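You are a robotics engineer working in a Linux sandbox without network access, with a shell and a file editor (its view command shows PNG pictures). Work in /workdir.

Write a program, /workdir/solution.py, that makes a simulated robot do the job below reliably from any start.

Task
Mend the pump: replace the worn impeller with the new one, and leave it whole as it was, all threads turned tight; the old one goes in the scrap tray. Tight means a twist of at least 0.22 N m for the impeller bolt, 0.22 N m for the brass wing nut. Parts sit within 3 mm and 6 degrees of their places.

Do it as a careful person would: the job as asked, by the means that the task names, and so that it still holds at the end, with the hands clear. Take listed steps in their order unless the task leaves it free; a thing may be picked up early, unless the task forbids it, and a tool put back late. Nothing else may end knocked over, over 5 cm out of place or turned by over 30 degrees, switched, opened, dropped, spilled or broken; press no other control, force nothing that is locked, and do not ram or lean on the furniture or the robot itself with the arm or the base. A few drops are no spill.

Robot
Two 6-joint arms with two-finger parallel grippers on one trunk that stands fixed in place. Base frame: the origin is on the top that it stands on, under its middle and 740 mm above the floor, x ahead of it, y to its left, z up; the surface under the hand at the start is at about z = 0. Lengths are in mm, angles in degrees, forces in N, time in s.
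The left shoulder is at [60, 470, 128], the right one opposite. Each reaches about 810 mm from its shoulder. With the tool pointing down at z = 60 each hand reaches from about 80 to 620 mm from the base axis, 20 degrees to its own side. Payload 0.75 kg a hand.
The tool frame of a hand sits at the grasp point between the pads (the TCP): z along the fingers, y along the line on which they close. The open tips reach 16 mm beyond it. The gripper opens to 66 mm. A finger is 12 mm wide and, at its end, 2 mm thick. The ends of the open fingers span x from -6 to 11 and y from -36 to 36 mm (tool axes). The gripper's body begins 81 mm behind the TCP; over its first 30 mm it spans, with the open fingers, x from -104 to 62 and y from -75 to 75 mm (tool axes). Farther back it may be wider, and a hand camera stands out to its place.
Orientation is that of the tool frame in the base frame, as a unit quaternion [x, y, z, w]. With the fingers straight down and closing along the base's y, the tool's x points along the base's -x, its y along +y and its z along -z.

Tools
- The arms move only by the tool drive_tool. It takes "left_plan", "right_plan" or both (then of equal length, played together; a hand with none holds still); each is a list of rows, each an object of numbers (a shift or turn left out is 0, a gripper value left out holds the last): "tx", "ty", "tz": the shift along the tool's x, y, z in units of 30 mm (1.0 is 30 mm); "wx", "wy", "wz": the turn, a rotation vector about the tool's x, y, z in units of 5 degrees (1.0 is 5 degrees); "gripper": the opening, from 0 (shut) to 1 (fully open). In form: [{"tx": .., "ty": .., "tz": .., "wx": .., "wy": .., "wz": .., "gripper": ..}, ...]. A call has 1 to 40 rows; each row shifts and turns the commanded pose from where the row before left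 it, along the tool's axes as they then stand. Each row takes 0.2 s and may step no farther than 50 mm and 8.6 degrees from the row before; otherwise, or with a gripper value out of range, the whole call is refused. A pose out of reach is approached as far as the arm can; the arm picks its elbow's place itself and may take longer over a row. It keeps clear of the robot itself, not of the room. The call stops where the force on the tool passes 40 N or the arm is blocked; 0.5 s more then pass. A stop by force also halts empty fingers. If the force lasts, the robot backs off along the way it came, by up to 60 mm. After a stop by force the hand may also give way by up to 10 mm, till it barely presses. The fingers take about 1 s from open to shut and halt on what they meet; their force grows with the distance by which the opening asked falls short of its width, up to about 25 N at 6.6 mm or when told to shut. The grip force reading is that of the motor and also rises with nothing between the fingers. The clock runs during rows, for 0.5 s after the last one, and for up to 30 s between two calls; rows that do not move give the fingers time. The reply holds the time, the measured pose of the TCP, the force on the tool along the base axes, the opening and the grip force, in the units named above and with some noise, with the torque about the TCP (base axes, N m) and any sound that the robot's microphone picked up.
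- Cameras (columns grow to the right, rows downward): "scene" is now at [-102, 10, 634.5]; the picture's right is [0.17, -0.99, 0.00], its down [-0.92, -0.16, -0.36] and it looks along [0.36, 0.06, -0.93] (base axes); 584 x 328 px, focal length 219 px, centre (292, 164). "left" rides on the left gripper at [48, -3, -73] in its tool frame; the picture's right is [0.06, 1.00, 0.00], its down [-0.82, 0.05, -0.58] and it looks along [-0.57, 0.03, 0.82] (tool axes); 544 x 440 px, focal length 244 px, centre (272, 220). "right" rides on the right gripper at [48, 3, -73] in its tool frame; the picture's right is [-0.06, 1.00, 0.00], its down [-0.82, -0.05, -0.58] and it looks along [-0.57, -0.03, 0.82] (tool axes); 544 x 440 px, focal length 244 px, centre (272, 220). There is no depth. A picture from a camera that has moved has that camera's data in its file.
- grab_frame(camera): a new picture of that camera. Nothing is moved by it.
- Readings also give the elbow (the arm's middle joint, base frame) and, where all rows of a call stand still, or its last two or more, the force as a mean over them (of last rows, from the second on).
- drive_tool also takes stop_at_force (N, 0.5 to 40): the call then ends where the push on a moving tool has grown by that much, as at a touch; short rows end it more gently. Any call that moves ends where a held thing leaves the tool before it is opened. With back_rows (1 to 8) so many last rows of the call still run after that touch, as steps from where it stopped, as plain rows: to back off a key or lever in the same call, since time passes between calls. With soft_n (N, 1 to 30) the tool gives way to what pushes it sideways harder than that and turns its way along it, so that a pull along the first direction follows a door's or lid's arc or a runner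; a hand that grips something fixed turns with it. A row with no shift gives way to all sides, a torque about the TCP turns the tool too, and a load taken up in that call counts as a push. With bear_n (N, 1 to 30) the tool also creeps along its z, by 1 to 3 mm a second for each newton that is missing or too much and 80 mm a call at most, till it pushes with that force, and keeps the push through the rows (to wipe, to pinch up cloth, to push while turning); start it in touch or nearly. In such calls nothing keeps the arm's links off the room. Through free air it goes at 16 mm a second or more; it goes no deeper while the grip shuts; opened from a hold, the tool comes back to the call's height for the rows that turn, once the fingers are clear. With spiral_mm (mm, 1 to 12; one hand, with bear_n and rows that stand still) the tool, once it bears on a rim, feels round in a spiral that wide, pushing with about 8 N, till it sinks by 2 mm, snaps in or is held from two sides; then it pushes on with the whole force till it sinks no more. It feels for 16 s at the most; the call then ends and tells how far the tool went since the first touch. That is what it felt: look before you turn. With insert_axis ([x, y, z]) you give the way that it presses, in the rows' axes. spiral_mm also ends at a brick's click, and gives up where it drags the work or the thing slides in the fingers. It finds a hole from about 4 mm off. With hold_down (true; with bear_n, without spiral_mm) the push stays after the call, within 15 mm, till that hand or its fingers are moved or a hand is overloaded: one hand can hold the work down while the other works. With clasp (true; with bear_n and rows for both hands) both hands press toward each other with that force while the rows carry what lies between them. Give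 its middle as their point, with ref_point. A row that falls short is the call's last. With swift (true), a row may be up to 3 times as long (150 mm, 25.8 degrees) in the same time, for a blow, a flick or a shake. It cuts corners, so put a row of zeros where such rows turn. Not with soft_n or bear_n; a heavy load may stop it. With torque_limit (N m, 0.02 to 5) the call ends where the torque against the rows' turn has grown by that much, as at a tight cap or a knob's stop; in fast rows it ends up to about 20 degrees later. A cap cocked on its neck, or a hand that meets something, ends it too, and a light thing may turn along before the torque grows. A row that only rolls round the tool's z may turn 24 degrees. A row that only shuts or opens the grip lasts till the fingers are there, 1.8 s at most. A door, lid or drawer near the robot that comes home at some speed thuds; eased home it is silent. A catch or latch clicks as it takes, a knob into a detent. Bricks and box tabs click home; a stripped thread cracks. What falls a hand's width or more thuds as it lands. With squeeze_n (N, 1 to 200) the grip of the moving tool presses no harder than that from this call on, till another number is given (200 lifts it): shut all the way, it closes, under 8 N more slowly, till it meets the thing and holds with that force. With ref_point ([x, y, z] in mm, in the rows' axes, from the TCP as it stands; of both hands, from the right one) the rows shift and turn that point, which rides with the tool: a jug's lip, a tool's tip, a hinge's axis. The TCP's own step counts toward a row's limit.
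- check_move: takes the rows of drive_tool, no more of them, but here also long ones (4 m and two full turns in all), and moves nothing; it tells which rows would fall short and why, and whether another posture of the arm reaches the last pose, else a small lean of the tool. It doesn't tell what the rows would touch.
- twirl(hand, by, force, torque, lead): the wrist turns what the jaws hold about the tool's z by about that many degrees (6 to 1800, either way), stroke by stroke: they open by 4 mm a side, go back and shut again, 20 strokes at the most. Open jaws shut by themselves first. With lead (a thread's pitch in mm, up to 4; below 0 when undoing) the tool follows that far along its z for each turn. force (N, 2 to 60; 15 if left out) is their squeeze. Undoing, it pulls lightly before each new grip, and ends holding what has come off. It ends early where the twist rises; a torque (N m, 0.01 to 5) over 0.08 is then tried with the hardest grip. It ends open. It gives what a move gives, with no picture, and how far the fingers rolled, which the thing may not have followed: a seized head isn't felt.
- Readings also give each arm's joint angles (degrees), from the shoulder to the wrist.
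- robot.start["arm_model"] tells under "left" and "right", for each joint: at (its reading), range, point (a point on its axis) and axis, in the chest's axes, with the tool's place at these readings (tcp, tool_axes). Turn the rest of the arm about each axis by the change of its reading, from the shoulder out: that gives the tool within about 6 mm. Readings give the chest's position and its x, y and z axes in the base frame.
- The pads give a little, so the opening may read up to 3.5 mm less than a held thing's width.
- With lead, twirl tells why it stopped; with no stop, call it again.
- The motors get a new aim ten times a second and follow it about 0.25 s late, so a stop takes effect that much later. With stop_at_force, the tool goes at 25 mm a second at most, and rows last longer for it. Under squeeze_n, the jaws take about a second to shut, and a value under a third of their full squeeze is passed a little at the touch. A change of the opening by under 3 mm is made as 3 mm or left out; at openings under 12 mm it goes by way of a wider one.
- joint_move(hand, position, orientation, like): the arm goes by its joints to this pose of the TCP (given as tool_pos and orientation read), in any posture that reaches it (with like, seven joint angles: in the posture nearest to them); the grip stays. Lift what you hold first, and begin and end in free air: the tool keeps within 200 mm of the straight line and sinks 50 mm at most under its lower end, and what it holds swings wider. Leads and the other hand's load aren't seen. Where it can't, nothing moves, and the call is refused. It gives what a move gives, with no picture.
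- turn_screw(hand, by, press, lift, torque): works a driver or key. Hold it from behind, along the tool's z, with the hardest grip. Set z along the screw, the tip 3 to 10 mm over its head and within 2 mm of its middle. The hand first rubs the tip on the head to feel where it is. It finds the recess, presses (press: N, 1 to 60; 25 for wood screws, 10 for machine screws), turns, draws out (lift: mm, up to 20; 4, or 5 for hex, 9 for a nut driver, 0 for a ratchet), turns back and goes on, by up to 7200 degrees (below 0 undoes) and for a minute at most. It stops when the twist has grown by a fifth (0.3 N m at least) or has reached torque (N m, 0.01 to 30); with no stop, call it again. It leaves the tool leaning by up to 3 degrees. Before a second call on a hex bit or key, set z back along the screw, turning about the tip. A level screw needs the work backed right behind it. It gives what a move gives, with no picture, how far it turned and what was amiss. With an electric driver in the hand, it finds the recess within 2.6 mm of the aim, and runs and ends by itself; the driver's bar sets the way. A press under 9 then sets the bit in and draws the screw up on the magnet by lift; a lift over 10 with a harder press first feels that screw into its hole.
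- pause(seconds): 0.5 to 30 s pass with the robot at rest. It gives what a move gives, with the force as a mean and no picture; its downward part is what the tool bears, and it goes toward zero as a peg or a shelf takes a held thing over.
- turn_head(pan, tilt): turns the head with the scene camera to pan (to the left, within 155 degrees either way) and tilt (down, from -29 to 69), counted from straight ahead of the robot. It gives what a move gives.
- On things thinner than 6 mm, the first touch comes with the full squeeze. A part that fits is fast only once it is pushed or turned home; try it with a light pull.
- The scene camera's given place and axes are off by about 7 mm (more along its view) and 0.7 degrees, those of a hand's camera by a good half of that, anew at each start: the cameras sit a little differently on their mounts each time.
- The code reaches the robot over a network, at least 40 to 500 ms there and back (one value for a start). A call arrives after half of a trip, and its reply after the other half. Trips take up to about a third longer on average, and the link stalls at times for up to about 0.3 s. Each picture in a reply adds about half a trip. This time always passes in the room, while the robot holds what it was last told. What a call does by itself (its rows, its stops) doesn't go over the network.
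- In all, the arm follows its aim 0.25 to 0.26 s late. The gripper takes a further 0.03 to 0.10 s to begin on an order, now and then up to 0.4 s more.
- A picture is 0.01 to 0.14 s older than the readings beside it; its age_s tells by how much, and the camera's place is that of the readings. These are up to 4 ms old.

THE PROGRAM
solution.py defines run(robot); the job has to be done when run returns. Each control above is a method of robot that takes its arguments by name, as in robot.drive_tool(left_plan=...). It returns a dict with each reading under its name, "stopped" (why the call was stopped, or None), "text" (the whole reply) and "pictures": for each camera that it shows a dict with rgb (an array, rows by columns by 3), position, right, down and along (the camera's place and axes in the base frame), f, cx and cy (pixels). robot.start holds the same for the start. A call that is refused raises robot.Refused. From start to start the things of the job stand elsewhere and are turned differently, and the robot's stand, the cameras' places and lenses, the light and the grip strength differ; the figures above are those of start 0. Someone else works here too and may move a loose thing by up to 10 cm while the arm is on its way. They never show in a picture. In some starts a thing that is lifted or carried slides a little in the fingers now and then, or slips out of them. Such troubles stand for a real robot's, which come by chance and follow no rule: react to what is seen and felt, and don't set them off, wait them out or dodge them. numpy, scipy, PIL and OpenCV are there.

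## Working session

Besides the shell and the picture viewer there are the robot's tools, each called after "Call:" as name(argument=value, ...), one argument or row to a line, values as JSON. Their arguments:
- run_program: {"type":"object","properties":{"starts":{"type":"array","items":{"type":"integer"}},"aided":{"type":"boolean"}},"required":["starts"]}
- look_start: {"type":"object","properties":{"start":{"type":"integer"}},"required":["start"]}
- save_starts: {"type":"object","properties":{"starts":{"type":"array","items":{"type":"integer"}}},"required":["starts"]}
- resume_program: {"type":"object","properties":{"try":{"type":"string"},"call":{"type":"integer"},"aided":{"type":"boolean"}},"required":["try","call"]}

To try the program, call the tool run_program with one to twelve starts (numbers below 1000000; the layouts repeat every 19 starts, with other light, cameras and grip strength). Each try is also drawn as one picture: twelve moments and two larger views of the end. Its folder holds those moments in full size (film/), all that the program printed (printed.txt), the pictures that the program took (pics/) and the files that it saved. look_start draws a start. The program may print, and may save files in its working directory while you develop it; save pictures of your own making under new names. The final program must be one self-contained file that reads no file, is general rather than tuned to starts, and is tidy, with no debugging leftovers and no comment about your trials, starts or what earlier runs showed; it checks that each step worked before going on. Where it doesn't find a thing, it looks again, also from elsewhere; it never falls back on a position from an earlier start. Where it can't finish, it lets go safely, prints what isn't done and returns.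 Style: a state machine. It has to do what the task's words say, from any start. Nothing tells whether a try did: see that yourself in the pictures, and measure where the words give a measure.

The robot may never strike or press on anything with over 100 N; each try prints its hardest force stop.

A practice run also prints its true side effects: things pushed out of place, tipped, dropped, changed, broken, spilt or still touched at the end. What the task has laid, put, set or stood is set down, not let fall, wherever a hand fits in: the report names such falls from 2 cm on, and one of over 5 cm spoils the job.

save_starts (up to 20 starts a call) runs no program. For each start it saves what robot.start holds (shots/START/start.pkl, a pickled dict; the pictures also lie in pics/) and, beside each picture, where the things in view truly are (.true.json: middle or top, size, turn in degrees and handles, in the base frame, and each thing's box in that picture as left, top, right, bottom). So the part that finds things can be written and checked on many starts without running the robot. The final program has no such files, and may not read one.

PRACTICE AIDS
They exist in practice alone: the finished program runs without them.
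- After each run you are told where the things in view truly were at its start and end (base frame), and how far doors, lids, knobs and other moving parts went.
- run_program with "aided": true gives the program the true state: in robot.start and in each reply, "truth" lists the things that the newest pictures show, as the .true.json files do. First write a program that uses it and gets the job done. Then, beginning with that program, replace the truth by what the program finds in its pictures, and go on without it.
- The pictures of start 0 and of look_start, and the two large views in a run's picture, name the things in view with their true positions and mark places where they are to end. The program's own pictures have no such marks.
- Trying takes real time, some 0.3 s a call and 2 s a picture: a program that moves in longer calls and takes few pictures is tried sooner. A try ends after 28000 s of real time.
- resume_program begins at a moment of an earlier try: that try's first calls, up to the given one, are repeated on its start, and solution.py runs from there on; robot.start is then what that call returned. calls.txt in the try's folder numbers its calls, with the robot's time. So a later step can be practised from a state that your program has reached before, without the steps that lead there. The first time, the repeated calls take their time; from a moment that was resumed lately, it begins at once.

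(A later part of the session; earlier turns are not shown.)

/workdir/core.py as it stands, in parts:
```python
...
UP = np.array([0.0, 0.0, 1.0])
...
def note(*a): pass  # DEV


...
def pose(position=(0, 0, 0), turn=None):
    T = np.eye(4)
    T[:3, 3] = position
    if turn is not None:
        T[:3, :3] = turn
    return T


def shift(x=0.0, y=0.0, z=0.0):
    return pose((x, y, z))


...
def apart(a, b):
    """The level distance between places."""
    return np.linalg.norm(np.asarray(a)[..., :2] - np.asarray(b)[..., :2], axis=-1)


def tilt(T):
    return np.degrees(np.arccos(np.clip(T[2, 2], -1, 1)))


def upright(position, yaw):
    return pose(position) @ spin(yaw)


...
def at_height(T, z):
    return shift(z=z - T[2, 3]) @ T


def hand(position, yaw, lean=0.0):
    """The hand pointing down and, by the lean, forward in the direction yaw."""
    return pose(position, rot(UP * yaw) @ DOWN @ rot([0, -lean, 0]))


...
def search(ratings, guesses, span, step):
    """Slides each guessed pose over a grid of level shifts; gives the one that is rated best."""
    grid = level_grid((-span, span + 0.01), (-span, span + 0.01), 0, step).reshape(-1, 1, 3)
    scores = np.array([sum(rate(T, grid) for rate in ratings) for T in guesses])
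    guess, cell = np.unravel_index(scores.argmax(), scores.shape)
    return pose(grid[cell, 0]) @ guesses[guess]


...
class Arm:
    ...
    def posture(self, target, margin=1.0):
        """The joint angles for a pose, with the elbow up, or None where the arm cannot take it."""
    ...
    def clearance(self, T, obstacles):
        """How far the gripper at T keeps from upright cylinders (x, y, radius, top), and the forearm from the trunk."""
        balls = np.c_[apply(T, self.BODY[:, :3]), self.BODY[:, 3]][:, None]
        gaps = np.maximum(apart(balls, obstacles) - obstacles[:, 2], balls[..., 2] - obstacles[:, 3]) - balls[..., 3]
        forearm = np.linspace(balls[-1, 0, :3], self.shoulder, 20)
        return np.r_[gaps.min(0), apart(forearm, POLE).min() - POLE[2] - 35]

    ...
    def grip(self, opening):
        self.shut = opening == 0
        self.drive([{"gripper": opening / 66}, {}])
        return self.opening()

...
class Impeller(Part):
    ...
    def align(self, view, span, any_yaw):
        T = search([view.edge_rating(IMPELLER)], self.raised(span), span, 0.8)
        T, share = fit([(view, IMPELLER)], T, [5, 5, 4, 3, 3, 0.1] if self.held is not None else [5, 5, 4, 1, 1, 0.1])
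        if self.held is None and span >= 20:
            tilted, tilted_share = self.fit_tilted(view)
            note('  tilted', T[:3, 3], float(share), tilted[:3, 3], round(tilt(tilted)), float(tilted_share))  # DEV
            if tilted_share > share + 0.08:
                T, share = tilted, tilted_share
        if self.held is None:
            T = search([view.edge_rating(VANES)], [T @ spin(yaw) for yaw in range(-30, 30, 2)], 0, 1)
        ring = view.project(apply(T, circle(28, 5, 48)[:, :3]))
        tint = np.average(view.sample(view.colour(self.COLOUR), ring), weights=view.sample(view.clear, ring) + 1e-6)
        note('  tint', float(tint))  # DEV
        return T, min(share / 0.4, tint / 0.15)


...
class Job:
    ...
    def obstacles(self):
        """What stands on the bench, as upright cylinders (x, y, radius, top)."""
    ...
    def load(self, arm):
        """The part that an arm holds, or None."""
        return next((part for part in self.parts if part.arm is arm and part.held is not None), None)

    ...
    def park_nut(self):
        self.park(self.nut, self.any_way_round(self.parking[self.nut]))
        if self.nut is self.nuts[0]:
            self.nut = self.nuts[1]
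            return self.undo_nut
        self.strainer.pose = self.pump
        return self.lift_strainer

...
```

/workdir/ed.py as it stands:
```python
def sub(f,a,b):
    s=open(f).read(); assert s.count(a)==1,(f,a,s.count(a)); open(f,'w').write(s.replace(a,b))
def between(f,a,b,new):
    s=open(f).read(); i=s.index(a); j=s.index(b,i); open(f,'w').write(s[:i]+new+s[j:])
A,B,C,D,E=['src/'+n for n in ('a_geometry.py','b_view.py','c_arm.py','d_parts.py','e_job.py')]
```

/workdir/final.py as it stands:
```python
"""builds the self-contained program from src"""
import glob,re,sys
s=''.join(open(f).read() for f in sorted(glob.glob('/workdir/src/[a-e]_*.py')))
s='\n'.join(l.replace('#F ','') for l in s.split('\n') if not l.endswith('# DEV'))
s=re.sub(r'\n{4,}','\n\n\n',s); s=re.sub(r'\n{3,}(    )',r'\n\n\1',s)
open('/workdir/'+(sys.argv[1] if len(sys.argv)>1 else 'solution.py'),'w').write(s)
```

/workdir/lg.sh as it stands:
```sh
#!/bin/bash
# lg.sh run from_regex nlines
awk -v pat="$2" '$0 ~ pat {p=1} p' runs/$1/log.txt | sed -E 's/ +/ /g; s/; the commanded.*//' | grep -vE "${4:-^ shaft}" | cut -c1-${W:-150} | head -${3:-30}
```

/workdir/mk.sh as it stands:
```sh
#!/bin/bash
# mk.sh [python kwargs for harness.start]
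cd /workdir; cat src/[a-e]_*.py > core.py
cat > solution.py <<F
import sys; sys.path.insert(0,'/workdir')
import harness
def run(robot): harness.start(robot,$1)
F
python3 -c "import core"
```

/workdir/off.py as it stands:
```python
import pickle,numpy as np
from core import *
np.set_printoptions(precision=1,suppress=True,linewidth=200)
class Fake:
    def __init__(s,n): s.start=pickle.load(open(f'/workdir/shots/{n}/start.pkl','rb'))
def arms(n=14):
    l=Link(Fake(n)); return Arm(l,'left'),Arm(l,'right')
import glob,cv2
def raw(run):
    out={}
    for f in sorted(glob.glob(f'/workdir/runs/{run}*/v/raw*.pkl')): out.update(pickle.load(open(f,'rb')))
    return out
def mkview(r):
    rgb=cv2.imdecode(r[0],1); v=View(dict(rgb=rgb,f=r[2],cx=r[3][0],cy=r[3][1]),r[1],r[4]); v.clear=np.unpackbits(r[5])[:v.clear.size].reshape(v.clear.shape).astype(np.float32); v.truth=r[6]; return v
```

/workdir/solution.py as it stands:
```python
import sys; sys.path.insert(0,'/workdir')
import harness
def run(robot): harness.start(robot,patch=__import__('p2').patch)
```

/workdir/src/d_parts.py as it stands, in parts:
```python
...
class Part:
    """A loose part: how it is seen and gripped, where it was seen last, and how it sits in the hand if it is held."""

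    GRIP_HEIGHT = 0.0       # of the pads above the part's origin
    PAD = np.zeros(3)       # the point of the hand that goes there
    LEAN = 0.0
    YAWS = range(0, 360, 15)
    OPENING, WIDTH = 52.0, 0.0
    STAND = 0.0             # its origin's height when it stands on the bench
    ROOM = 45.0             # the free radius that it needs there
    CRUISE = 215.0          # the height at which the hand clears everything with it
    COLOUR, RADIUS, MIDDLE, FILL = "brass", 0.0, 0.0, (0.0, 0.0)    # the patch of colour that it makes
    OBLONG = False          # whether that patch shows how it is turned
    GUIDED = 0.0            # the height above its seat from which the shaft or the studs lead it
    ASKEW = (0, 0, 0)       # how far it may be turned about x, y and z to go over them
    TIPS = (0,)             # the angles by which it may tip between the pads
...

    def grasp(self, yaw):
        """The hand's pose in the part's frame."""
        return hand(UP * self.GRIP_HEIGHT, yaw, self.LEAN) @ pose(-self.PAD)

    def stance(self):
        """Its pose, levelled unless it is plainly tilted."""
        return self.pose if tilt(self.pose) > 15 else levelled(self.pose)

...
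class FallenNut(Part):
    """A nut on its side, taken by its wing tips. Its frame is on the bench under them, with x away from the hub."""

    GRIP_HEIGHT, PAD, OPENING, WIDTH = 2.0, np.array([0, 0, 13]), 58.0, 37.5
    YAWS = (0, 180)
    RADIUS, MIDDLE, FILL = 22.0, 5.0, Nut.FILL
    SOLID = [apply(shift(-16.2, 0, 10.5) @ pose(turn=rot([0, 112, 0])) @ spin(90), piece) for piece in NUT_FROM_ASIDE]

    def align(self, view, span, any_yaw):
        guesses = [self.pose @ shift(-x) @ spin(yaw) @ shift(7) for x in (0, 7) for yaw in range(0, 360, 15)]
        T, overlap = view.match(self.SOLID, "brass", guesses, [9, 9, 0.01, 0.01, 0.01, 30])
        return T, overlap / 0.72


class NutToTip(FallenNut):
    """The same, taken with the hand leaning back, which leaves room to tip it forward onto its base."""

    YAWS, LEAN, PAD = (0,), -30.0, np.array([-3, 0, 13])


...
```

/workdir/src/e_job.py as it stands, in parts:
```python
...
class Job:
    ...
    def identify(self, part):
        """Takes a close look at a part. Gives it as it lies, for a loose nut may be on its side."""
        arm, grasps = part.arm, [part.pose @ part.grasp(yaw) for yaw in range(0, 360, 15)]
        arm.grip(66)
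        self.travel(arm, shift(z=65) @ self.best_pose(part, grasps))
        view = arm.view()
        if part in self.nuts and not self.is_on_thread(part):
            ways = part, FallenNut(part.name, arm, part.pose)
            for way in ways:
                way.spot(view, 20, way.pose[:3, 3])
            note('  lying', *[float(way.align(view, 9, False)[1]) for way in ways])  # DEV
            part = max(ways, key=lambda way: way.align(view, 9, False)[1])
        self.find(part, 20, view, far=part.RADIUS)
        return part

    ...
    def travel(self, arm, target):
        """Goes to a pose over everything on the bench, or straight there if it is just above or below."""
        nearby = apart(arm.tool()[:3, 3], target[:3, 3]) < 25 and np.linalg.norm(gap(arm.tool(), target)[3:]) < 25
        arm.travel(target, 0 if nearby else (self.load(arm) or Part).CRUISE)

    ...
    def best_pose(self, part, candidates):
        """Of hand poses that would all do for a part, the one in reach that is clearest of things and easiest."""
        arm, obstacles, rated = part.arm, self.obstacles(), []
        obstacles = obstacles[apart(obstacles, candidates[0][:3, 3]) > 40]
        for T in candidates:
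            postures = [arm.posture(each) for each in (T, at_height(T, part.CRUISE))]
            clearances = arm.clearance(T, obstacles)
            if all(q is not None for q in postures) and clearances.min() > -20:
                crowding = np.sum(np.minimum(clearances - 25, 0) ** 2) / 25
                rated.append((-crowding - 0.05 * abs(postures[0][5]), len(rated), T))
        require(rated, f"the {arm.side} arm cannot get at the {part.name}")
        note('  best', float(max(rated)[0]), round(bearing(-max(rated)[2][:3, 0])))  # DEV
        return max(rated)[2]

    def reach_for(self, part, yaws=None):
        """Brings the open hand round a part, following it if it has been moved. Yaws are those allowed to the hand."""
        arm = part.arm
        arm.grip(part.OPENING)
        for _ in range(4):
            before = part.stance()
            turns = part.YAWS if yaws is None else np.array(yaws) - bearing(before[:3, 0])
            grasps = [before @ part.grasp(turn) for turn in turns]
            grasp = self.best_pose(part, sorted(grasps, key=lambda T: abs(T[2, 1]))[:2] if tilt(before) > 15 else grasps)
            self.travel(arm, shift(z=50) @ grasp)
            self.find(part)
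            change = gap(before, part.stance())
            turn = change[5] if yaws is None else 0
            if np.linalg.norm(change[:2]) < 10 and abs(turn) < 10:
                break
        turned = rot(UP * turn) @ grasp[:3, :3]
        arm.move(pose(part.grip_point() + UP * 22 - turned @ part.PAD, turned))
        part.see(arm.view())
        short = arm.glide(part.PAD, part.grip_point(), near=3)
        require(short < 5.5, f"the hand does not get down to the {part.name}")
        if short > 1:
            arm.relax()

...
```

```bash
cd /workdir && ./lg.sh 077_start266 "rehearsed" 22; python3 - <<'EOF'
import cv2,glob,numpy as np
fs=sorted(glob.glob('/workdir/runs/077_start264/v/0*.jpg')); fs=[f for f in fs if 696<=int(f[-8:-4])<=708]; print([f[-8:-4] for f in fs])
cv2.imwrite('/workdir/v/a.png',np.hstack([cv2.resize(cv2.imread(f),(400,324)) for f in (fs[0],fs[-1])]))
EOF
```

```text
TROUBLE Trouble('rehearsed drop')
== scrap_worn_impeller call 653 t 833.4
 best -11.77 120
 tilted [136.79 91.59 119. ] 0.29 [ 15.14 216.75 32.54] 36 0.26
 tint 0.0
 see worn impeller [136.79 91.59 119. ] 110 6.4 d [ 1.15 -6.13 19.43] 0.0
 spot worn impeller [135.44 97.52 105.57] 0.0
 spot worn impeller [159.14 -46.28 6. ] 0.54
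 spot worn impeller [156.86 -45.92 6. ] 0.52
 spot worn impeller [150.59 -47.88 6. ] 0.68
 best -63.64 30
 tilted [156.54 -45.28 5.82] 0.26 [150.03 -49.61 12.19] 17 0.66
 tint 0.64
 see worn impeller [150.03 -49.61 12.19] -16 16.9 d [-0.57 -1.73 12.19] 1.66
 best -41.18 53
 tint 0.75
 see worn impeller [150.45 -49.97 12.15] -18 17.0 d [ 0.42 -0.36 -0.04] 1.93
 tint 0.64
 see worn impeller [150.51 -50.13 12.92] -18 17.1 d [ 0.06 -0.16 0.77] 1.91
 glide 14 5.75 10.6 [[0.3, 0.6, 1.0, 1.3, 1.4], [-0.3, -0.6, -0.6, -0.6, -0.8], [4.2, 1.8, 1.1, 0.9, 0.3]]
 tint 0.53
 see worn impeller [150.67 -50.2 13.74] -8 16.4 d [ 0.16 -0.08 0.82] 1.37
['0705', '0708']
```

View /workdir/v/a.png

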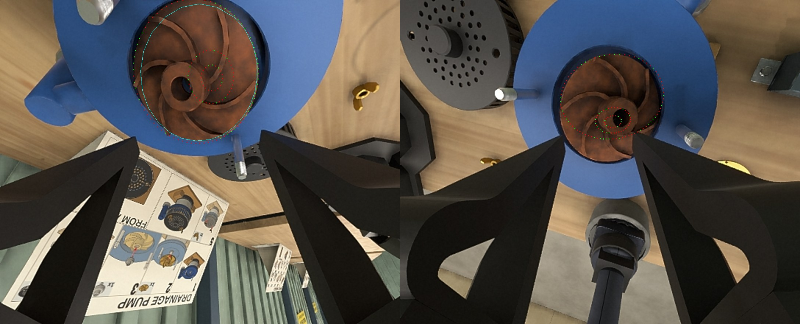

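```bash
cd /workdir && cat > e30.py <<'EOF'
from ed import *
sub(D,"        if self.held is None and span >= 20:\n            tilted,","        if self.held is None and (span >= 20 or tilt(self.pose) > 15):\n            tilted,")
EOF
python3 e30.py && ./mk.sh "" && cat solution.py
```

```text
import sys; sys.path.insert(0,'/workdir')
import harness
def run(robot): harness.start(robot,)
```

Call:
run_program(
  starts=[267,268,269,270,271,272,273,274,275,276,277,278],
)

```text
start 267: the program ran to its end; ended at 1780 s after 1390 calls; force stops 0; side effects: none; picture: runs/078_start267/film.png
truly, at the start (base frame, mm): new impeller middle [122.0, -53.0, 10.0], turned -160.0 degrees; pump strainer middle [140.0, 100.0, 134.0], turned -90.0 degrees; brass wing nut middle [140.0, 162.0, 154.0], turned -90.0 degrees; brass wing nut middle [140.0, 38.0, 154.0], turned -90.0 degrees; worn impeller middle [140.0, 100.0, 108.0], turned -90.0 degrees; scrap tray top [31.0, -227.0, 4.0], turned 98.0 degrees; leaflet middle [440.0, 361.0, 133.0], turned -86.0 degrees; yellow hex key middle [209.0, -136.0, 62.0], turned 0.0 degrees
truly, at the end (base frame, mm): new impeller middle [140.0, 100.0, 108.0], turned -150.0 degrees; pump strainer middle [141.0, 100.0, 134.0], turned -90.0 degrees; brass wing nut middle [140.0, 162.0, 154.0], turned -150.0 degrees; brass wing nut middle [140.0, 38.0, 154.0], turned 117.0 degrees; worn impeller middle [32.0, -221.0, 14.0], turned -92.0 degrees; scrap tray top [31.0, -226.0, 4.0], turned 98.0 degrees; leaflet middle [440.0, 361.0, 133.0], turned -86.0 degrees; yellow hex key middle [210.0, -138.0, 62.0], turned 0.0 degrees; scrap tray middle [31.0, -226.0, 15.0], turned -82.0 degrees
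The pump is mended.

start 268: the program ran to its end; ended at 1704 s after 1305 calls; force stops 0; side effects: none; picture: runs/078_start268/film.png
truly, at the start (base frame, mm): new impeller middle [185.0, -94.0, 10.0], turned 157.0 degrees; pump strainer middle [190.0, 50.0, 134.0], turned -90.0 degrees; brass wing nut middle [190.0, 112.0, 154.0], turned -90.0 degrees; brass wing nut middle [190.0, -12.0, 154.0], turned -90.0 degrees; worn impeller middle [190.0, 50.0, 108.0], turned -90.0 degrees; scrap tray top [123.0, -233.0, 4.0], turned 93.0 degrees; yellow hex key middle [259.0, -186.0, 62.0], turned 0.0 degrees; scrap tray middle [123.0, -233.0, 15.0], turned -87.0 degrees; leaflet middle [480.0, 330.0, 133.0], turned -99.0 degrees
truly, at the end (base frame, mm): new impeller middle [190.0, 50.0, 108.0], turned -149.0 degrees; pump strainer middle [191.0, 50.0, 134.0], turned -90.0 degrees; brass wing nut middle [190.0, 112.0, 154.0], turned -147.0 degrees; brass wing nut middle [190.0, -12.0, 154.0], turned 123.0 degrees; worn impeller middle [125.0, -229.0, 14.0], turned -120.0 degrees; scrap tray top [123.0, -233.0, 4.0], turned 93.0 degrees; yellow hex key middle [263.0, -185.0, 62.0], turned 1.0 degrees; leaflet middle [480.0, 330.0, 133.0], turned -99.0 degrees; scrap tray middle [123.0, -233.0, 15.0], turned -87.0 degrees
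take_key: the key sticks in its block
The pump is mended.

start 269: the program ran to its end; ended at 2101 s after 1337 calls; force stops 0; side effects: none; picture: runs/078_start269/film.png
truly, at the start (base frame, mm): new impeller middle [77.0, -139.0, 10.0], turned -162.0 degrees; pump strainer middle [190.0, 50.0, 134.0], turned -90.0 degrees; brass wing nut middle [190.0, 112.0, 154.0], turned -90.0 degrees; brass wing nut middle [190.0, -12.0, 154.0], turned -90.0 degrees; worn impeller middle [190.0, 50.0, 108.0], turned -90.0 degrees; scrap tray top [119.0, -295.0, 4.0], turned 72.0 degrees; yellow hex key middle [259.0, -186.0, 62.0], turned 0.0 degrees; scrap tray middle [119.0, -295.0, 15.0], turned -108.0 degrees; leaflet middle [477.0, 157.0, 133.0], turned -101.0 degrees
truly, at the end (base frame, mm): new impeller middle [190.0, 50.0, 108.0], turned -149.0 degrees; pump strainer middle [190.0, 50.0, 134.0], turned -90.0 degrees; brass wing nut middle [190.0, 112.0, 154.0], turned -136.0 degrees; brass wing nut middle [190.0, -12.0, 154.0], turned 113.0 degrees; worn impeller middle [113.0, -307.0, 14.0], turned 111.0 degrees; scrap tray top [119.0, -295.0, 4.0], turned 72.0 degrees; yellow hex key middle [260.0, -184.0, 62.0], turned 4.0 degrees; scrap tray middle [119.0, -295.0, 15.0], turned -108.0 degrees
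The pump is mended.

start 270: the program ran to its end; ended at 1920 s after 1385 calls; force stops 0; side effects: none; picture: runs/078_start270/film.png
truly, at the start (base frame, mm): new impeller middle [-2.0, -249.0, 10.0], turned 113.0 degrees; pump strainer middle [190.0, 50.0, 134.0], turned -90.0 degrees; brass wing nut middle [190.0, 112.0, 154.0], turned -90.0 degrees; brass wing nut middle [190.0, -12.0, 154.0], turned -90.0 degrees; worn impeller middle [190.0, 50.0, 108.0], turned -90.0 degrees; scrap tray top [176.0, -297.0, 4.0], turned 122.0 degrees; yellow hex key middle [259.0, -186.0, 62.0], turned 0.0 degrees; scrap tray middle [176.0, -297.0, 15.0], turned -58.0 degrees; leaflet middle [445.0, 312.0, 133.0], turned -105.0 degrees
truly, at the end (base frame, mm): new impeller middle [190.0, 50.0, 108.0], turned 89.0 degrees; pump strainer middle [190.0, 50.0, 134.0], turned -90.0 degrees; brass wing nut middle [190.0, 112.0, 154.0], turned -138.0 degrees; brass wing nut middle [190.0, -12.0, 154.0], turned 113.0 degrees; worn impeller middle [180.0, -294.0, 14.0], turned -88.0 degrees; scrap tray top [175.0, -297.0, 4.0], turned 122.0 degrees; yellow hex key middle [260.0, -188.0, 62.0], turned -1.0 degrees; leaflet middle [445.0, 312.0, 133.0], turned -105.0 degrees; scrap tray middle [175.0, -297.0, 15.0], turned -58.0 degrees
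The pump is mended.

start 271: the program ran to its end; ended at 1753 s after 1384 calls; force stops 0; side effects: none; picture: runs/078_start271/film.png
truly, at the start (base frame, mm): new impeller middle [134.0, -127.0, 10.0], turned -117.0 degrees; pump strainer middle [190.0, 50.0, 134.0], turned -90.0 degrees; brass wing nut middle [190.0, 112.0, 154.0], turned -90.0 degrees; brass wing nut middle [190.0, -12.0, 154.0], turned -90.0 degrees; worn impeller middle [190.0, 50.0, 108.0], turned -90.0 degrees; scrap tray top [79.0, -277.0, 4.0], turned 99.0 degrees; yellow hex key middle [259.0, -186.0, 62.0], turned 0.0 degrees; leaflet middle [459.0, 280.0, 133.0], turned -81.0 degrees; scrap tray middle [79.0, -277.0, 15.0], turned -81.0 degrees
truly, at the end (base frame, mm): new impeller middle [190.0, 50.0, 108.0], turned -24.0 degrees; pump strainer middle [191.0, 50.0, 134.0], turned -90.0 degrees; brass wing nut middle [190.0, 112.0, 154.0], turned -147.0 degrees; brass wing nut middle [190.0, -12.0, 154.0], turned 108.0 degrees; worn impeller middle [83.0, -276.0, 14.0], turned -62.0 degrees; scrap tray top [79.0, -277.0, 4.0], turned 99.0 degrees; yellow hex key middle [261.0, -187.0, 62.0], turned 2.0 degrees; leaflet middle [459.0, 280.0, 133.0], turned -81.0 degrees; scrap tray middle [79.0, -277.0, 15.0], turned -81.0 degrees
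The pump is mended.

start 272: the program ran to its end; ended at 1806 s after 1352 calls; force stops 0; side effects: none; picture: runs/078_start272/film.png
truly, at the start (base frame, mm): new impeller middle [95.0, -118.0, 10.0], turned -115.0 degrees; pump strainer middle [190.0, 50.0, 134.0], turned -90.0 degrees; brass wing nut middle [190.0, 112.0, 154.0], turned -90.0 degrees; brass wing nut middle [190.0, -12.0, 154.0], turned -90.0 degrees; worn impeller middle [190.0, 50.0, 108.0], turned -90.0 degrees; scrap tray top [146.0, -283.0, 4.0], turned 86.0 degrees; yellow hex key middle [259.0, -186.0, 62.0], turned 0.0 degrees; leaflet middle [478.0, 278.0, 133.0], turned -101.0 degrees; scrap tray middle [146.0, -283.0, 15.0], turned -94.0 degrees
truly, at the end (base frame, mm): new impeller middle [190.0, 50.0, 108.0], turned 31.0 degrees; pump strainer middle [191.0, 50.0, 134.0], turned -90.0 degrees; brass wing nut middle [190.0, 112.0, 154.0], turned -147.0 degrees; brass wing nut middle [190.0, -12.0, 154.0], turned 111.0 degrees; worn impeller middle [145.0, -280.0, 14.0], turned -168.0 degrees; scrap tray top [146.0, -283.0, 4.0], turned 86.0 degrees; yellow hex key middle [263.0, -185.0, 62.0], turned 1.0 degrees; scrap tray middle [146.0, -283.0, 15.0], turned -94.0 degrees; leaflet middle [478.0, 278.0, 133.0], turned -101.0 degrees
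The pump is mended.

start 273: the program ran to its end; ended at 2203 s after 1387 calls; force stops 0; side effects: none; picture: runs/078_start273/film.png
truly, at the start (base frame, mm): new impeller middle [143.0, -105.0, 10.0], turned -17.0 degrees; pump strainer middle [190.0, 50.0, 134.0], turned -90.0 degrees; brass wing nut middle [190.0, 112.0, 154.0], turned -90.0 degrees; brass wing nut middle [190.0, -12.0, 154.0], turned -90.0 degrees; worn impeller middle [190.0, 50.0, 108.0], turned -90.0 degrees; scrap tray top [52.0, -256.0, 4.0], turned 84.0 degrees; yellow hex key middle [259.0, -186.0, 62.0], turned 0.0 degrees; scrap tray middle [52.0, -256.0, 15.0], turned -96.0 degrees; leaflet middle [478.0, 335.0, 133.0], turned -94.0 degrees
truly, at the end (base frame, mm): new impeller middle [190.0, 50.0, 108.0], turned 31.0 degrees; pump strainer middle [191.0, 50.0, 134.0], turned -90.0 degrees; brass wing nut middle [190.0, 112.0, 154.0], turned -147.0 degrees; brass wing nut middle [190.0, -12.0, 154.0], turned 110.0 degrees; worn impeller middle [61.0, -254.0, 14.0], turned -130.0 degrees; scrap tray top [52.0, -256.0, 4.0], turned 84.0 degrees; yellow hex key middle [260.0, -188.0, 62.0], turned -1.0 degrees; leaflet middle [478.0, 335.0, 133.0], turned -94.0 degrees; scrap tray middle [52.0, -256.0, 15.0], turned -96.0 degrees
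The pump is mended.

start 274: the program ran to its end; ended at 2074 s after 1375 calls; force stops 0; side effects: none; picture: runs/078_start274/film.png
truly, at the start (base frame, mm): new impeller middle [145.0, -41.0, 10.0], turned -141.0 degrees; pump strainer middle [140.0, 100.0, 134.0], turned -90.0 degrees; brass wing nut middle [140.0, 162.0, 154.0], turned -90.0 degrees; brass wing nut middle [140.0, 38.0, 154.0], turned -90.0 degrees; worn impeller middle [140.0, 100.0, 108.0], turned -90.0 degrees; scrap tray top [84.0, -267.0, 4.0], turned 91.0 degrees; leaflet middle [382.0, 430.0, 133.0], turned -100.0 degrees; yellow hex key middle [209.0, -136.0, 62.0], turned 0.0 degrees; scrap tray middle [84.0, -267.0, 15.0], turned -89.0 degrees
truly, at the end (base frame, mm): new impeller middle [140.0, 100.0, 108.0], turned -91.0 degrees; pump strainer middle [140.0, 99.0, 134.0], turned -91.0 degrees; brass wing nut middle [140.0, 162.0, 154.0], turned -147.0 degrees; brass wing nut middle [140.0, 38.0, 154.0], turned 117.0 degrees; worn impeller middle [86.0, -261.0, 14.0], turned -151.0 degrees; scrap tray top [84.0, -267.0, 4.0], turned 91.0 degrees; leaflet middle [382.0, 430.0, 133.0], turned -100.0 degrees; yellow hex key middle [212.0, -135.0, 62.0], turned -1.0 degrees; scrap tray middle [84.0, -267.0, 15.0], turned -89.0 degrees
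The pump is mended.

start 275: the program ran to its end; ended at 2005 s after 1419 calls; force stops 0; side effects: none; picture: runs/078_start275/film.png
truly, at the start (base frame, mm): new impeller middle [122.0, -126.0, 10.0], turned 54.0 degrees; pump strainer middle [190.0, 50.0, 134.0], turned -90.0 degrees; brass wing nut middle [190.0, 112.0, 154.0], turned -90.0 degrees; brass wing nut middle [190.0, -12.0, 154.0], turned -90.0 degrees; worn impeller middle [190.0, 50.0, 108.0], turned -90.0 degrees; scrap tray top [214.0, -297.0, 4.0], turned 88.0 degrees; yellow hex key middle [259.0, -186.0, 62.0], turned 0.0 degrees; leaflet middle [459.0, 231.0, 133.0], turned -97.0 degrees; scrap tray middle [214.0, -297.0, 15.0], turned -92.0 degrees
truly, at the end (base frame, mm): new impeller middle [190.0, 50.0, 108.0], turned 91.0 degrees; pump strainer middle [191.0, 50.0, 134.0], turned -90.0 degrees; brass wing nut middle [190.0, 112.0, 154.0], turned -147.0 degrees; brass wing nut middle [190.0, -12.0, 154.0], turned 113.0 degrees; worn impeller middle [219.0, -298.0, 14.0], turned -144.0 degrees; scrap tray top [214.0, -297.0, 4.0], turned 88.0 degrees; yellow hex key middle [262.0, -186.0, 62.0], turned -2.0 degrees; scrap tray middle [214.0, -297.0, 15.0], turned -92.0 degrees; leaflet middle [459.0, 231.0, 133.0], turned -97.0 degrees
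The pump is mended.

start 276: the program ran to its end; ended at 1892 s after 1492 calls; force stops 0; side effects: none; picture: runs/078_start276/film.png
truly, at the start (base frame, mm): new impeller middle [97.0, -123.0, 10.0], turned -63.0 degrees; pump strainer middle [190.0, 50.0, 134.0], turned -90.0 degrees; brass wing nut middle [190.0, 112.0, 154.0], turned -90.0 degrees; brass wing nut middle [190.0, -12.0, 154.0], turned -90.0 degrees; worn impeller middle [190.0, 50.0, 108.0], turned -90.0 degrees; scrap tray top [138.0, -297.0, 4.0], turned 70.0 degrees; yellow hex key middle [259.0, -186.0, 62.0], turned 0.0 degrees; scrap tray middle [138.0, -297.0, 15.0], turned -110.0 degrees; leaflet middle [463.0, 338.0, 133.0], turned -85.0 degrees
truly, at the end (base frame, mm): new impeller middle [190.0, 50.0, 108.0], turned -30.0 degrees; pump strainer middle [191.0, 50.0, 134.0], turned -90.0 degrees; brass wing nut middle [190.0, 112.0, 154.0], turned -144.0 degrees; brass wing nut middle [190.0, -12.0, 154.0], turned 111.0 degrees; worn impeller middle [136.0, -295.0, 14.0], turned -27.0 degrees; scrap tray top [138.0, -297.0, 4.0], turned 71.0 degrees; yellow hex key middle [261.0, -187.0, 62.0], turned 3.0 degrees; scrap tray middle [138.0, -297.0, 15.0], turned -109.0 degrees; leaflet middle [463.0, 338.0, 133.0], turned -85.0 degrees
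start_bolt: the impeller bolt has missed its thread
start_nut: the left wing nut is not where it was expected
The pump is mended.

start 277: the program ran to its end; ended at 2229 s after 1349 calls; force stops 0; side effects: none; picture: runs/078_start277/film.png
truly, at the start (base frame, mm): new impeller middle [96.0, -108.0, 10.0], turned 118.0 degrees; pump strainer middle [190.0, 50.0, 134.0], turned -90.0 degrees; brass wing nut middle [190.0, 112.0, 154.0], turned -90.0 degrees; brass wing nut middle [190.0, -12.0, 154.0], turned -90.0 degrees; worn impeller middle [190.0, 50.0, 108.0], turned -90.0 degrees; scrap tray top [55.0, -256.0, 4.0], turned 82.0 degrees; yellow hex key middle [259.0, -186.0, 62.0], turned 0.0 degrees; leaflet middle [380.0, 390.0, 133.0], turned -98.0 degrees; scrap tray middle [55.0, -256.0, 15.0], turned -98.0 degrees
truly, at the end (base frame, mm): new impeller middle [190.0, 50.0, 108.0], turned 152.0 degrees; pump strainer middle [191.0, 49.0, 134.0], turned -90.0 degrees; brass wing nut middle [190.0, 112.0, 154.0], turned -146.0 degrees; brass wing nut middle [190.0, -12.0, 154.0], turned 106.0 degrees; worn impeller middle [52.0, -255.0, 14.0], turned -134.0 degrees; scrap tray top [55.0, -256.0, 4.0], turned 82.0 degrees; leaflet middle [380.0, 390.0, 133.0], turned -98.0 degrees; yellow hex key middle [260.0, -182.0, 62.0], turned 1.0 degrees; scrap tray middle [55.0, -256.0, 15.0], turned -98.0 degrees
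The pump is mended.

start 278: the program ran to its end; ended at 1736 s after 1380 calls; force stops 0; side effects: none; picture: runs/078_start278/film.png
truly, at the start (base frame, mm): new impeller middle [66.0, -118.0, 10.0], turned -50.0 degrees; pump strainer middle [190.0, 50.0, 134.0], turned -90.0 degrees; brass wing nut middle [190.0, 112.0, 154.0], turned -90.0 degrees; brass wing nut middle [190.0, -12.0, 154.0], turned -90.0 degrees; worn impeller middle [190.0, 50.0, 108.0], turned -90.0 degrees; scrap tray top [109.0, -264.0, 4.0], turned 78.0 degrees; yellow hex key middle [259.0, -186.0, 62.0], turned 0.0 degrees; leaflet middle [440.0, 198.0, 133.0], turned -87.0 degrees; scrap tray middle [109.0, -264.0, 15.0], turned -102.0 degrees
truly, at the end (base frame, mm): new impeller middle [190.0, 50.0, 108.0], turned -30.0 degrees; pump strainer middle [190.0, 50.0, 134.0], turned -90.0 degrees; brass wing nut middle [190.0, 112.0, 154.0], turned -147.0 degrees; brass wing nut middle [190.0, -12.0, 154.0], turned 113.0 degrees; worn impeller middle [114.0, -258.0, 14.0], turned -75.0 degrees; scrap tray top [109.0, -263.0, 4.0], turned 78.0 degrees; yellow hex key middle [260.0, -188.0, 62.0], turned -2.0 degrees; scrap tray middle [109.0, -263.0, 15.0], turned -102.0 degrees; leaflet middle [440.0, 198.0, 133.0], turned -87.0 degrees
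The pump is mended.
```

```bash
cd /workdir; cp -r src src_078; python3 st.py 078 | cut -c1-220; ./lg.sh 078_start276 "== start_bolt" 30; ./lg.sh 078_start268 "== take_key" 16
```

```text
267 n=29 str1.68 nut1.32 key1.04 bol1.20 wor1.72 tra1.20 new1.67 best-56 load23 K[15 0.19 0.19] I1 K[10 0.47 0.66] N[0.06 0.68] N[0.06 0.72]
268 n=30 str1.41 nut1.29 key1.20 bol1.25 wor1.78 tra1.30 new1.69 best-50 load23 K[18 0.22 0.15] I1 K[12 0.52 0.66] N[0.08 0.75] N[0.07 0.62]
269 n=29 str1.68 nut1.27 key1.20 bol1.22 wor1.02 tra1.42 new1.80 best-25 load20 K[18 0.26 0.20] I1 K[10 0.47 0.65] N[0.06 0.69] N[0.07 0.66]
270 n=29 str1.60 nut1.30 key1.21 bol1.23 wor1.84 tra1.40 new1.57 best-25 load25 K[18 0.20 0.16] I1 K[12 0.49 0.68] N[0.05 0.71] N[0.06 0.60]
271 n=29 str1.57 nut1.29 key1.21 bol1.26 wor1.60 tra1.35 new1.62 best-25 load24 K[18 0.24 0.18] I1 K[11 0.46 0.67] N[0.06 0.76] N[0.05 0.72]
272 n=29 str1.65 nut1.29 key1.21 bol1.21 wor1.63 tra1.40 new1.67 best-25 load24 K[18 0.24 0.05] I1 K[11 0.52 0.58] N[0.06 0.60] N[0.08 0.64]
273 n=29 str1.59 nut1.29 key1.21 bol1.23 wor1.07 tra1.40 new1.80 best-25 load24 K[18 0.20 0.21] I1 K[6 0.47 0.62] N[0.06 0.65] N[0.05 0.72]
274 n=29 str1.55 nut1.30 key1.19 bol1.27 wor1.69 tra1.39 new1.59 best-69 load19 K[15 0.22 0.14] I1 K[15 0.49 0.70] N[0.09 0.65] N[0.06 0.65]
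275 n=31 str1.91 nut1.30 key1.18 bol1.17 wor1.17 tra1.39 new1.80 best-25 load20 K[18 0.21 0.13] I1 K[18 0.34 0.56] K[4 0.41 0.62] N[0.08 0.64] N[0.07 0.63]
276 n=31 str1.47 nut1.32 key1.16 bol1.23 wor1.57 tra1.42 new1.54 best-25 load24 K[18 0.21 0.20] I1 K[12 0.51 0.68] N[0.06 0.65] N[0.05 0.71]
277 n=29 str1.75 nut1.28 key1.20 bol1.23 wor1.37 tra1.39 new1.69 best-25 load20 K[18 0.25 0.18] I1 K[11 0.46 0.57] N[0.06 0.78] N[0.07 0.69]
278 n=29 str1.78 nut1.31 key1.19 bol1.24 wor1.71 tra1.39 new1.60 best-25 load22 K[18 0.18 0.16] I1 K[11 0.44 0.65] N[0.08 0.71] N[0.05 0.72]
== start_bolt call 779 t 981.8
 tint 0.82
 see new impeller [189.57 47.96 99.03] 98 0.5 d [-1.61 0.01 1.03] 1.7
 see impeller bolt [192.31 45.12 178.4 ] -133 2.4 d [ 0.05 -0.05 -1.09] 1.5
 glide 28 3.75 12.6 [[-0.8, -0.4, 0.4, 0.8, 1.1], [0.4, 0.3, -0.3, -0.5, -0.4], [1.0, 0.9, 0.8, 0.6, 0.4]]
 glide 6 4.75 5.4 [[-1.8, -1.8, -0.9, -0.3, 0.8], [0.1, 0.3, -0.2, -0.5, -0.5], [-11.9, -10.0, -6.0, -2.6, 0.1]]
TROUBLE Trouble('the impeller bolt has missed its thread')
== start_bolt call 815 t 1016.0
 glide 13 6.3 7.2 [[0.0, -0.5, 0.4, -0.0, 0.6], [-0.6, -0.2, -0.1, 0.3, 0.8], [-10.6, -8.7, -5.3, -3.2, 0.8]]
 tint 0.83
 see new impeller [189.46 48. 99.17] 98 0.4 d [-1.72 0.04 1.17] 1.54
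 see impeller bolt [192.64 49.97 172.71] -133 2.4 d [0.13 0.02 0.03] 1.5
 glide 20 5.3 12.8 [[-0.4, 0.1, 0.5, 0.5, 0.5], [0.1, 0.9, 1.1, 1.1, 1.1], [0.3, 0.1, -1.6, -1.6, -1.6]]
 glide 6 None 17.7 [[0.0, -0.0, 0.1, 0.1, 0.1], [-0.0, -0.0, 0.1, 0.1, 0.0], [-11.9, -11.9, -11.9, -11.8, -11.8]]
== screw_bolt call 857 t 1060.1
 glide 10 4.3 4.6 [[-1.1, -0.1, -0.0, -0.2, -0.2], [-0.2, -0.3, -0.6, -0.6, -0.6], [-3.7, -2.4, -2.3, -0.9, -0.6]]
 screw 12 -0.06 18.3 [ 1.97 0.48 -0.12] 
 screw 11 -0.04 18.6 [2.19 1.05 0.22] 
 screw 10 -0.04 18.6 [2.87 1.48 0.44] 
 screw 9 -0.04 18.6 [2.38 0.88 1.39] 
 screw 8 -0.06 18.6 [1.89 0.36 1.23] 
 screw 7 -0.1 18.6 [2.28 0.83 1.82] 
 screw 6 -0.03 18.6 [2.35 0.77 1.61] 
 screw 5 -0.0 18.6 [2.47 0.97 1.13] 
 screw 4 -0.07 18.6 [2.27 0.68 1.7 ] 
 screw 3 -0.03 18.6 [2.56 0.88 2.02] 
 STOP stopped in row 23 (left hand): the torque grew by the amount asked
 tight -0.23 18.6 4.14 
 screw 2 -0.23 18.6 [2.28 0.65 2.71] 
 STOP stopped in row 2 (left hand): the torque grew by the amount asked
== take_key call 325 t 452.6
 best -4.54 -2
 see hex key [ 253.54 -187.58 5.28] 0 0.2 d [-8.94 -4.39 1.28] 1.31
 see hex key [ 253.57 -187.55 5.3 ] 0 0.2 d [0.03 0.03 0.02] 1.3
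 glide 16 5.1 6.8 [[0.0, -0.1, 0.2, 0.1, 0.5], [-0.7, -1.0, -1.0, -1.1, 0.2], [3.7, 2.4, 1.9, 0.8, -0.6]]
 glide 20 8.0 8.6 [[2.4, 1.2, -0.7, -0.0, 0.1], [-0.3, -1.2, -1.8, -1.2, -0.8], [-13.1, -9.9, -5.9, -3.1, -0.1]]
== turn_bolt call 365 t 486.2
 best -4.4 -1
 see hex key [ 256.88 -188.41 93.82] 0 2.3 d [ 3.66 1.96 -0.01] 1.2
 slid 1.72
 glide 4 4.9 6.2 [[2.0, 0.6, 1.1, 0.1], [-0.5, -0.4, 0.0, -0.0], [6.9, 2.9, 1.9, -0.9]]
 see impeller bolt [189.04 46.49 131.02] 0 0.0 d [-0.25 -2.19 0.02] 1.37
 see impeller bolt [190.32 48.82 131.02] 0 0.0 d [1.03 0.15 0.02] 1.4
 see impeller bolt [190.36 50.39 131.01] 0 0.0 d [1.07 1.72 0.01] 1.4
 sight [-1.02 1.36 15.68] d [ 0.33 1.87 -2.47 -0.85 -0.09 -0. ]
 glide 3 5.6 5.6 [[1.1, 1.0, 1.1], [1.3, 1.4, 0.9], [1.7, 1.7, 0.2]]
```

```bash
cd /workdir && for r in 269 273 275; do awk '/^== /{s=$2} /see worn/{print s, $0}' runs/078_start$r/log.txt | sed -E 's/ +/ /g' | awk '$NF<1.45' | cut -c1-140; done; awk '/^== /{s=$2} /see hex/{print s, $0}' runs/078_start267/log.txt | sed -E 's/ +/ /g' | awk '$NF<1.15'; grep -A14 "== take_key" runs/078_start268/log.txt | sed -E 's/ +/ /g' | sed -n '16,32p' | cut -c1-160
```

```text
lift_worn_impeller see worn impeller [190.43 43.28 100.48] 86 0.8 d [ 0.62 0.01 -0.11] 1.02
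lift_worn_impeller see worn impeller [185.95 48.53 100.85] 82 1.3 d [-0.28 0.78 0.37] 1.07
lift_worn_impeller see worn impeller [189.34 48.38 101.18] 84 1.3 d [ 0.66 -0.13 0.18] 1.17
turn_bolt see hex key [ 200.36 -136.78 96.23] -1 4.6 d [0.79 6.38 0.93] 1.04
--
== take_key call 810 t 1065.6
 best -4.49 1
 see hex key [ 253.04 -192.48 5.89] 1 0.4 d [ 1.16 -0.31 -0.49] 1.31
 see hex key [ 252.68 -192.33 5.35] 1 0.4 d [-0.36 0.15 -0.54] 1.29
 glide 14 5.35 4.8 [[-0.2, -0.1, 0.5, 1.0, -0.5], [0.1, 0.1, 0.2, 0.5, -0.2], [3.5, 2.6, 1.6, 0.8, -1.1]]
 glide 5 None 22.6 [[0.0, 0.5, 0.5, -0.2, -1.1], [0.0, -0.4, -0.3, -0.0, 0.5], [-45.0, -44.9, -44.6, -44.4, -44.1]]
TROUBLE Trouble('the key sticks in its block')
== take_key call 833 t 1085.6
 glide 9 5.6 5.6 [[-1.3, -1.4, -1.7, -2.1, -1.9], [-0.2, -0.5, -0.4, -0.7, -1.0], [-7.9, -6.3, -4.0, -2.0, 0.7]]
== turn_bolt call 844 t 1097.8
 best -4.28 1
 shaft 0.74 1.0
 see hex key [ 257.06 -190.01 94.65] 1 5.4 d [5.63 7.99 1.23] 1.2
 slid 3.02
 glide 3 5.6 5.8 [[1.6, 2.3, 1.1], [0.4, -0.3, -0.9], [7.6, 5.4, -2.0]]
 see impeller bolt [188.06 45.39 131. ] 0 0.0 d [-1.23 -3.28 0. ] 1.29
```

```bash
cd /workdir && export OMP_NUM_THREADS=1; grep -E "lying|see left" runs/077_start256/log.txt | tail -2 | cut -c1-120; cat > t107.py <<'EOF'
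from off import *
import core
core.note=lambda *a:None
for run,T in (('077_start256',None),('077_start262',upright([356.9,133.9,0],128))):
    job=pickle.load(open(sorted(glob.glob(f'runs/{run}/cp*park_nut.pkl'))[1],'rb'))[0]; arm=job.left
    if T is None:
        import re; l=[l for l in open(f'runs/{run}/log.txt') if 'see left' in l][-1]; m=re.search(r'\[(.*?)\]\s+(-?\d+)',l); T=upright(np.array(m[1].split(),float),float(m[2]))
    ob=job.obstacles(); ob=ob[apart(ob,T[:3,3])>40]
    for yaw in (0,90,180,270):
        row=[]
        for lean in (-30,-15,0,15,30,45):
            G=T@hand(UP*2,yaw,lean)@pose([0,0,-13]); q=[arm.posture(G),arm.posture(at_height(G,215))]
            row.append(f"{arm.clearance(G,ob).min():4.0f}{'' if all(x is not None for x in q) else 'x'}")
        print(run,yaw,*row)
EOF
python3 t107.py
```

```text
  lying 0.7 1.21
  see left wing nut [221.6  172.91   0.  ] 144 0.0 d [-4.8   4.58  0.  ] 1.21
077_start256 0    3  -20  -35  -50  -52  -49x
077_start256 90  -61  -50  -24   -9   18   27
077_start256 180  -52  -50  -35  -20    3   11
077_start256 270   16  -10  -33  -50  -59  -70
077_start262 0    3x   -6x  -15x  -25x  -40x  -49x
077_start262 90  -48  -15  -11  -31  -41  -46
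077_start262 180  -40x  -34  -22   -6    7   12
077_start262 270  -41  -34  -14   -8   -7  -41
```

```bash
cd /workdir && cat > e31.py <<'EOF'
from ed import *
sub(D,'''    LEAN = 0.0
    YAWS = range(0, 360, 15)
''','''    LEAN, SWAYS = 0.0, (0,)     # the hand's lean, and what may be added to it to keep clear of things
    YAWS = range(0, 360, 15)
''')
sub(D,'''    def grasp(self, yaw):
        """The hand's pose in the part's frame."""
        return hand(UP * self.GRIP_HEIGHT, yaw, self.LEAN) @ pose(-self.PAD)
''','''    def grasp(self, yaw, sway=0):
        """The hand's pose in the part's frame."""
        return hand(UP * self.GRIP_HEIGHT, yaw, self.LEAN + sway) @ pose(-self.PAD)

    def grasps(self, yaws):
        """The hand's poses round the part: those in which the fingers close about level."""
        poses = [self.stance() @ self.grasp(yaw, sway) for yaw in yaws for sway in self.SWAYS]
        return [T for T in poses if abs(T[2, 1]) <= 0.51 * np.sin(np.radians(tilt(self.stance()))) + 0.01]
''')
sub(D,'''    GRIP_HEIGHT, PAD, OPENING, WIDTH = 2.0, np.array([0, 0, 13]), 58.0, 37.5
    YAWS = (0, 180)
''','''    GRIP_HEIGHT, PAD, OPENING, WIDTH = 2.0, np.array([4, 0, 13]), 58.0, 37.5
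    YAWS, SWAYS = (0, 180), (0, -30, 30)
''')
sub(D,"    YAWS, LEAN, PAD = (0,), -30.0, np.array([-3, 0, 13])","    YAWS, LEAN, SWAYS, PAD = (0,), -30.0, (0,), np.array([-3, 0, 13])")
between(E,"            grasps = [before @ part.grasp(turn) for turn in turns]","            self.travel(arm, shift(z=50) @ grasp)","            grasp = self.best_pose(part, part.grasps(turns))\n")
sub(E,'''        arm, grasps = part.arm, [part.pose @ part.grasp(yaw) for yaw in range(0, 360, 15)]
        arm.grip(66)
        self.travel(arm, shift(z=65) @ self.best_pose(part, grasps))
''','''        arm = part.arm
        arm.grip(66)
        self.travel(arm, shift(z=65) @ self.best_pose(part, part.grasps(range(0, 360, 15))))
''')
sub(E,"rated.append((-crowding - 0.05 * abs(postures[0][5]), len(rated), T))","rated.append((0.3 * tilt(T) - crowding - 0.05 * abs(postures[0][5]), len(rated), T))")
sub(E,"note('  best', float(max(rated)[0]),","note('  best', float(max(rated)[0] - 0.3 * tilt(max(rated)[2])), round(180 - tilt(max(rated)[2])),")
EOF
python3 e31.py && ./mk.sh "patch=__import__('p2').patch" && sed -n 5,22p src/d_parts.py; grep -n "best_pose(" src/e_job.py | cut -c1-150
```

```text
class Part:
    """A loose part: how it is seen and gripped, where it was seen last, and how it sits in the hand if it is held."""

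    GRIP_HEIGHT = 0.0       # of the pads above the part's origin
    PAD = np.zeros(3)       # the point of the hand that goes there
    LEAN, SWAYS = 0.0, (0,)     # the hand's lean, and what may be added to it to keep clear of things
    YAWS = range(0, 360, 15)
    OPENING, WIDTH = 52.0, 0.0
    STAND = 0.0             # its origin's height when it stands on the bench
    ROOM = 45.0             # the free radius that it needs there
    CRUISE = 215.0          # the height at which the hand clears everything with it
    COLOUR, RADIUS, MIDDLE, FILL = "brass", 0.0, 0.0, (0.0, 0.0)    # the patch of colour that it makes
    OBLONG = False          # whether that patch shows how it is turned
    GUIDED = 0.0            # the height above its seat from which the shaft or the studs lead it
    ASKEW = (0, 0, 0)       # how far it may be turned about x, y and z to go over them
    TIPS = (0,)             # the angles by which it may tip between the pads

111:        self.travel(arm, shift(z=65) @ self.best_pose(part, part.grasps(range(0, 360, 15))))
205:    def best_pose(self, part, candidates):
226:            grasp = self.best_pose(part, part.grasps(turns))
278:        self.travel(arm, shift(z=hover) @ self.best_pose(part, [goal @ inverse(part.held) for goal in goals]))
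348:        self.park(fallen, [self.best_pose(to_tip, [T @ grasp for T in ways]) @ inverse(grasp)])
738:        self.travel(arm, self.best_pose(tray, looks))
```

```bash
cd /workdir && cat > e32.py <<'EOF'
from ed import *
sub(D,'''        """The hand's poses round the part: those in which the fingers close about level."""''','''        """The hand's poses round the part: those in which the fingers close most nearly level."""''')
sub(D,'''        return [T for T in poses if abs(T[2, 1]) <= 0.51 * np.sin(np.radians(tilt(self.stance()))) + 0.01]
''','''        least = min(abs(T[2, 1]) for T in poses)
        return [T for T in poses if abs(T[2, 1]) < least + 0.05]
''')
sub(D,'''    LEAN, SWAYS = 0.0, (0,)     # the hand's lean, and what may be added to it to keep clear of things
''','''    LEAN = 0.0              # of the hand
    SWAYS = (0,)            # what may be added to that lean to keep clear of things
''')
sub(E,"rated.append((0.3 * tilt(T) - crowding - 0.05 * abs(postures[0][5]), len(rated), T))","rated.append((-crowding - 0.3 * (180 - tilt(T)) - 0.05 * abs(postures[0][5]), len(rated), T))")
sub(E,"float(max(rated)[0] - 0.3 * tilt(max(rated)[2]))","float(max(rated)[0])")
EOF
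python3 e32.py && ./mk.sh "patch=__import__('p2').patch" && python3 final.py fin.py; grep -n "best" st.py | cut -c1-200
```

```text
10:    out+=' best%.0f'%min(map(float,re.findall(r'best (\S+)',L)))
```

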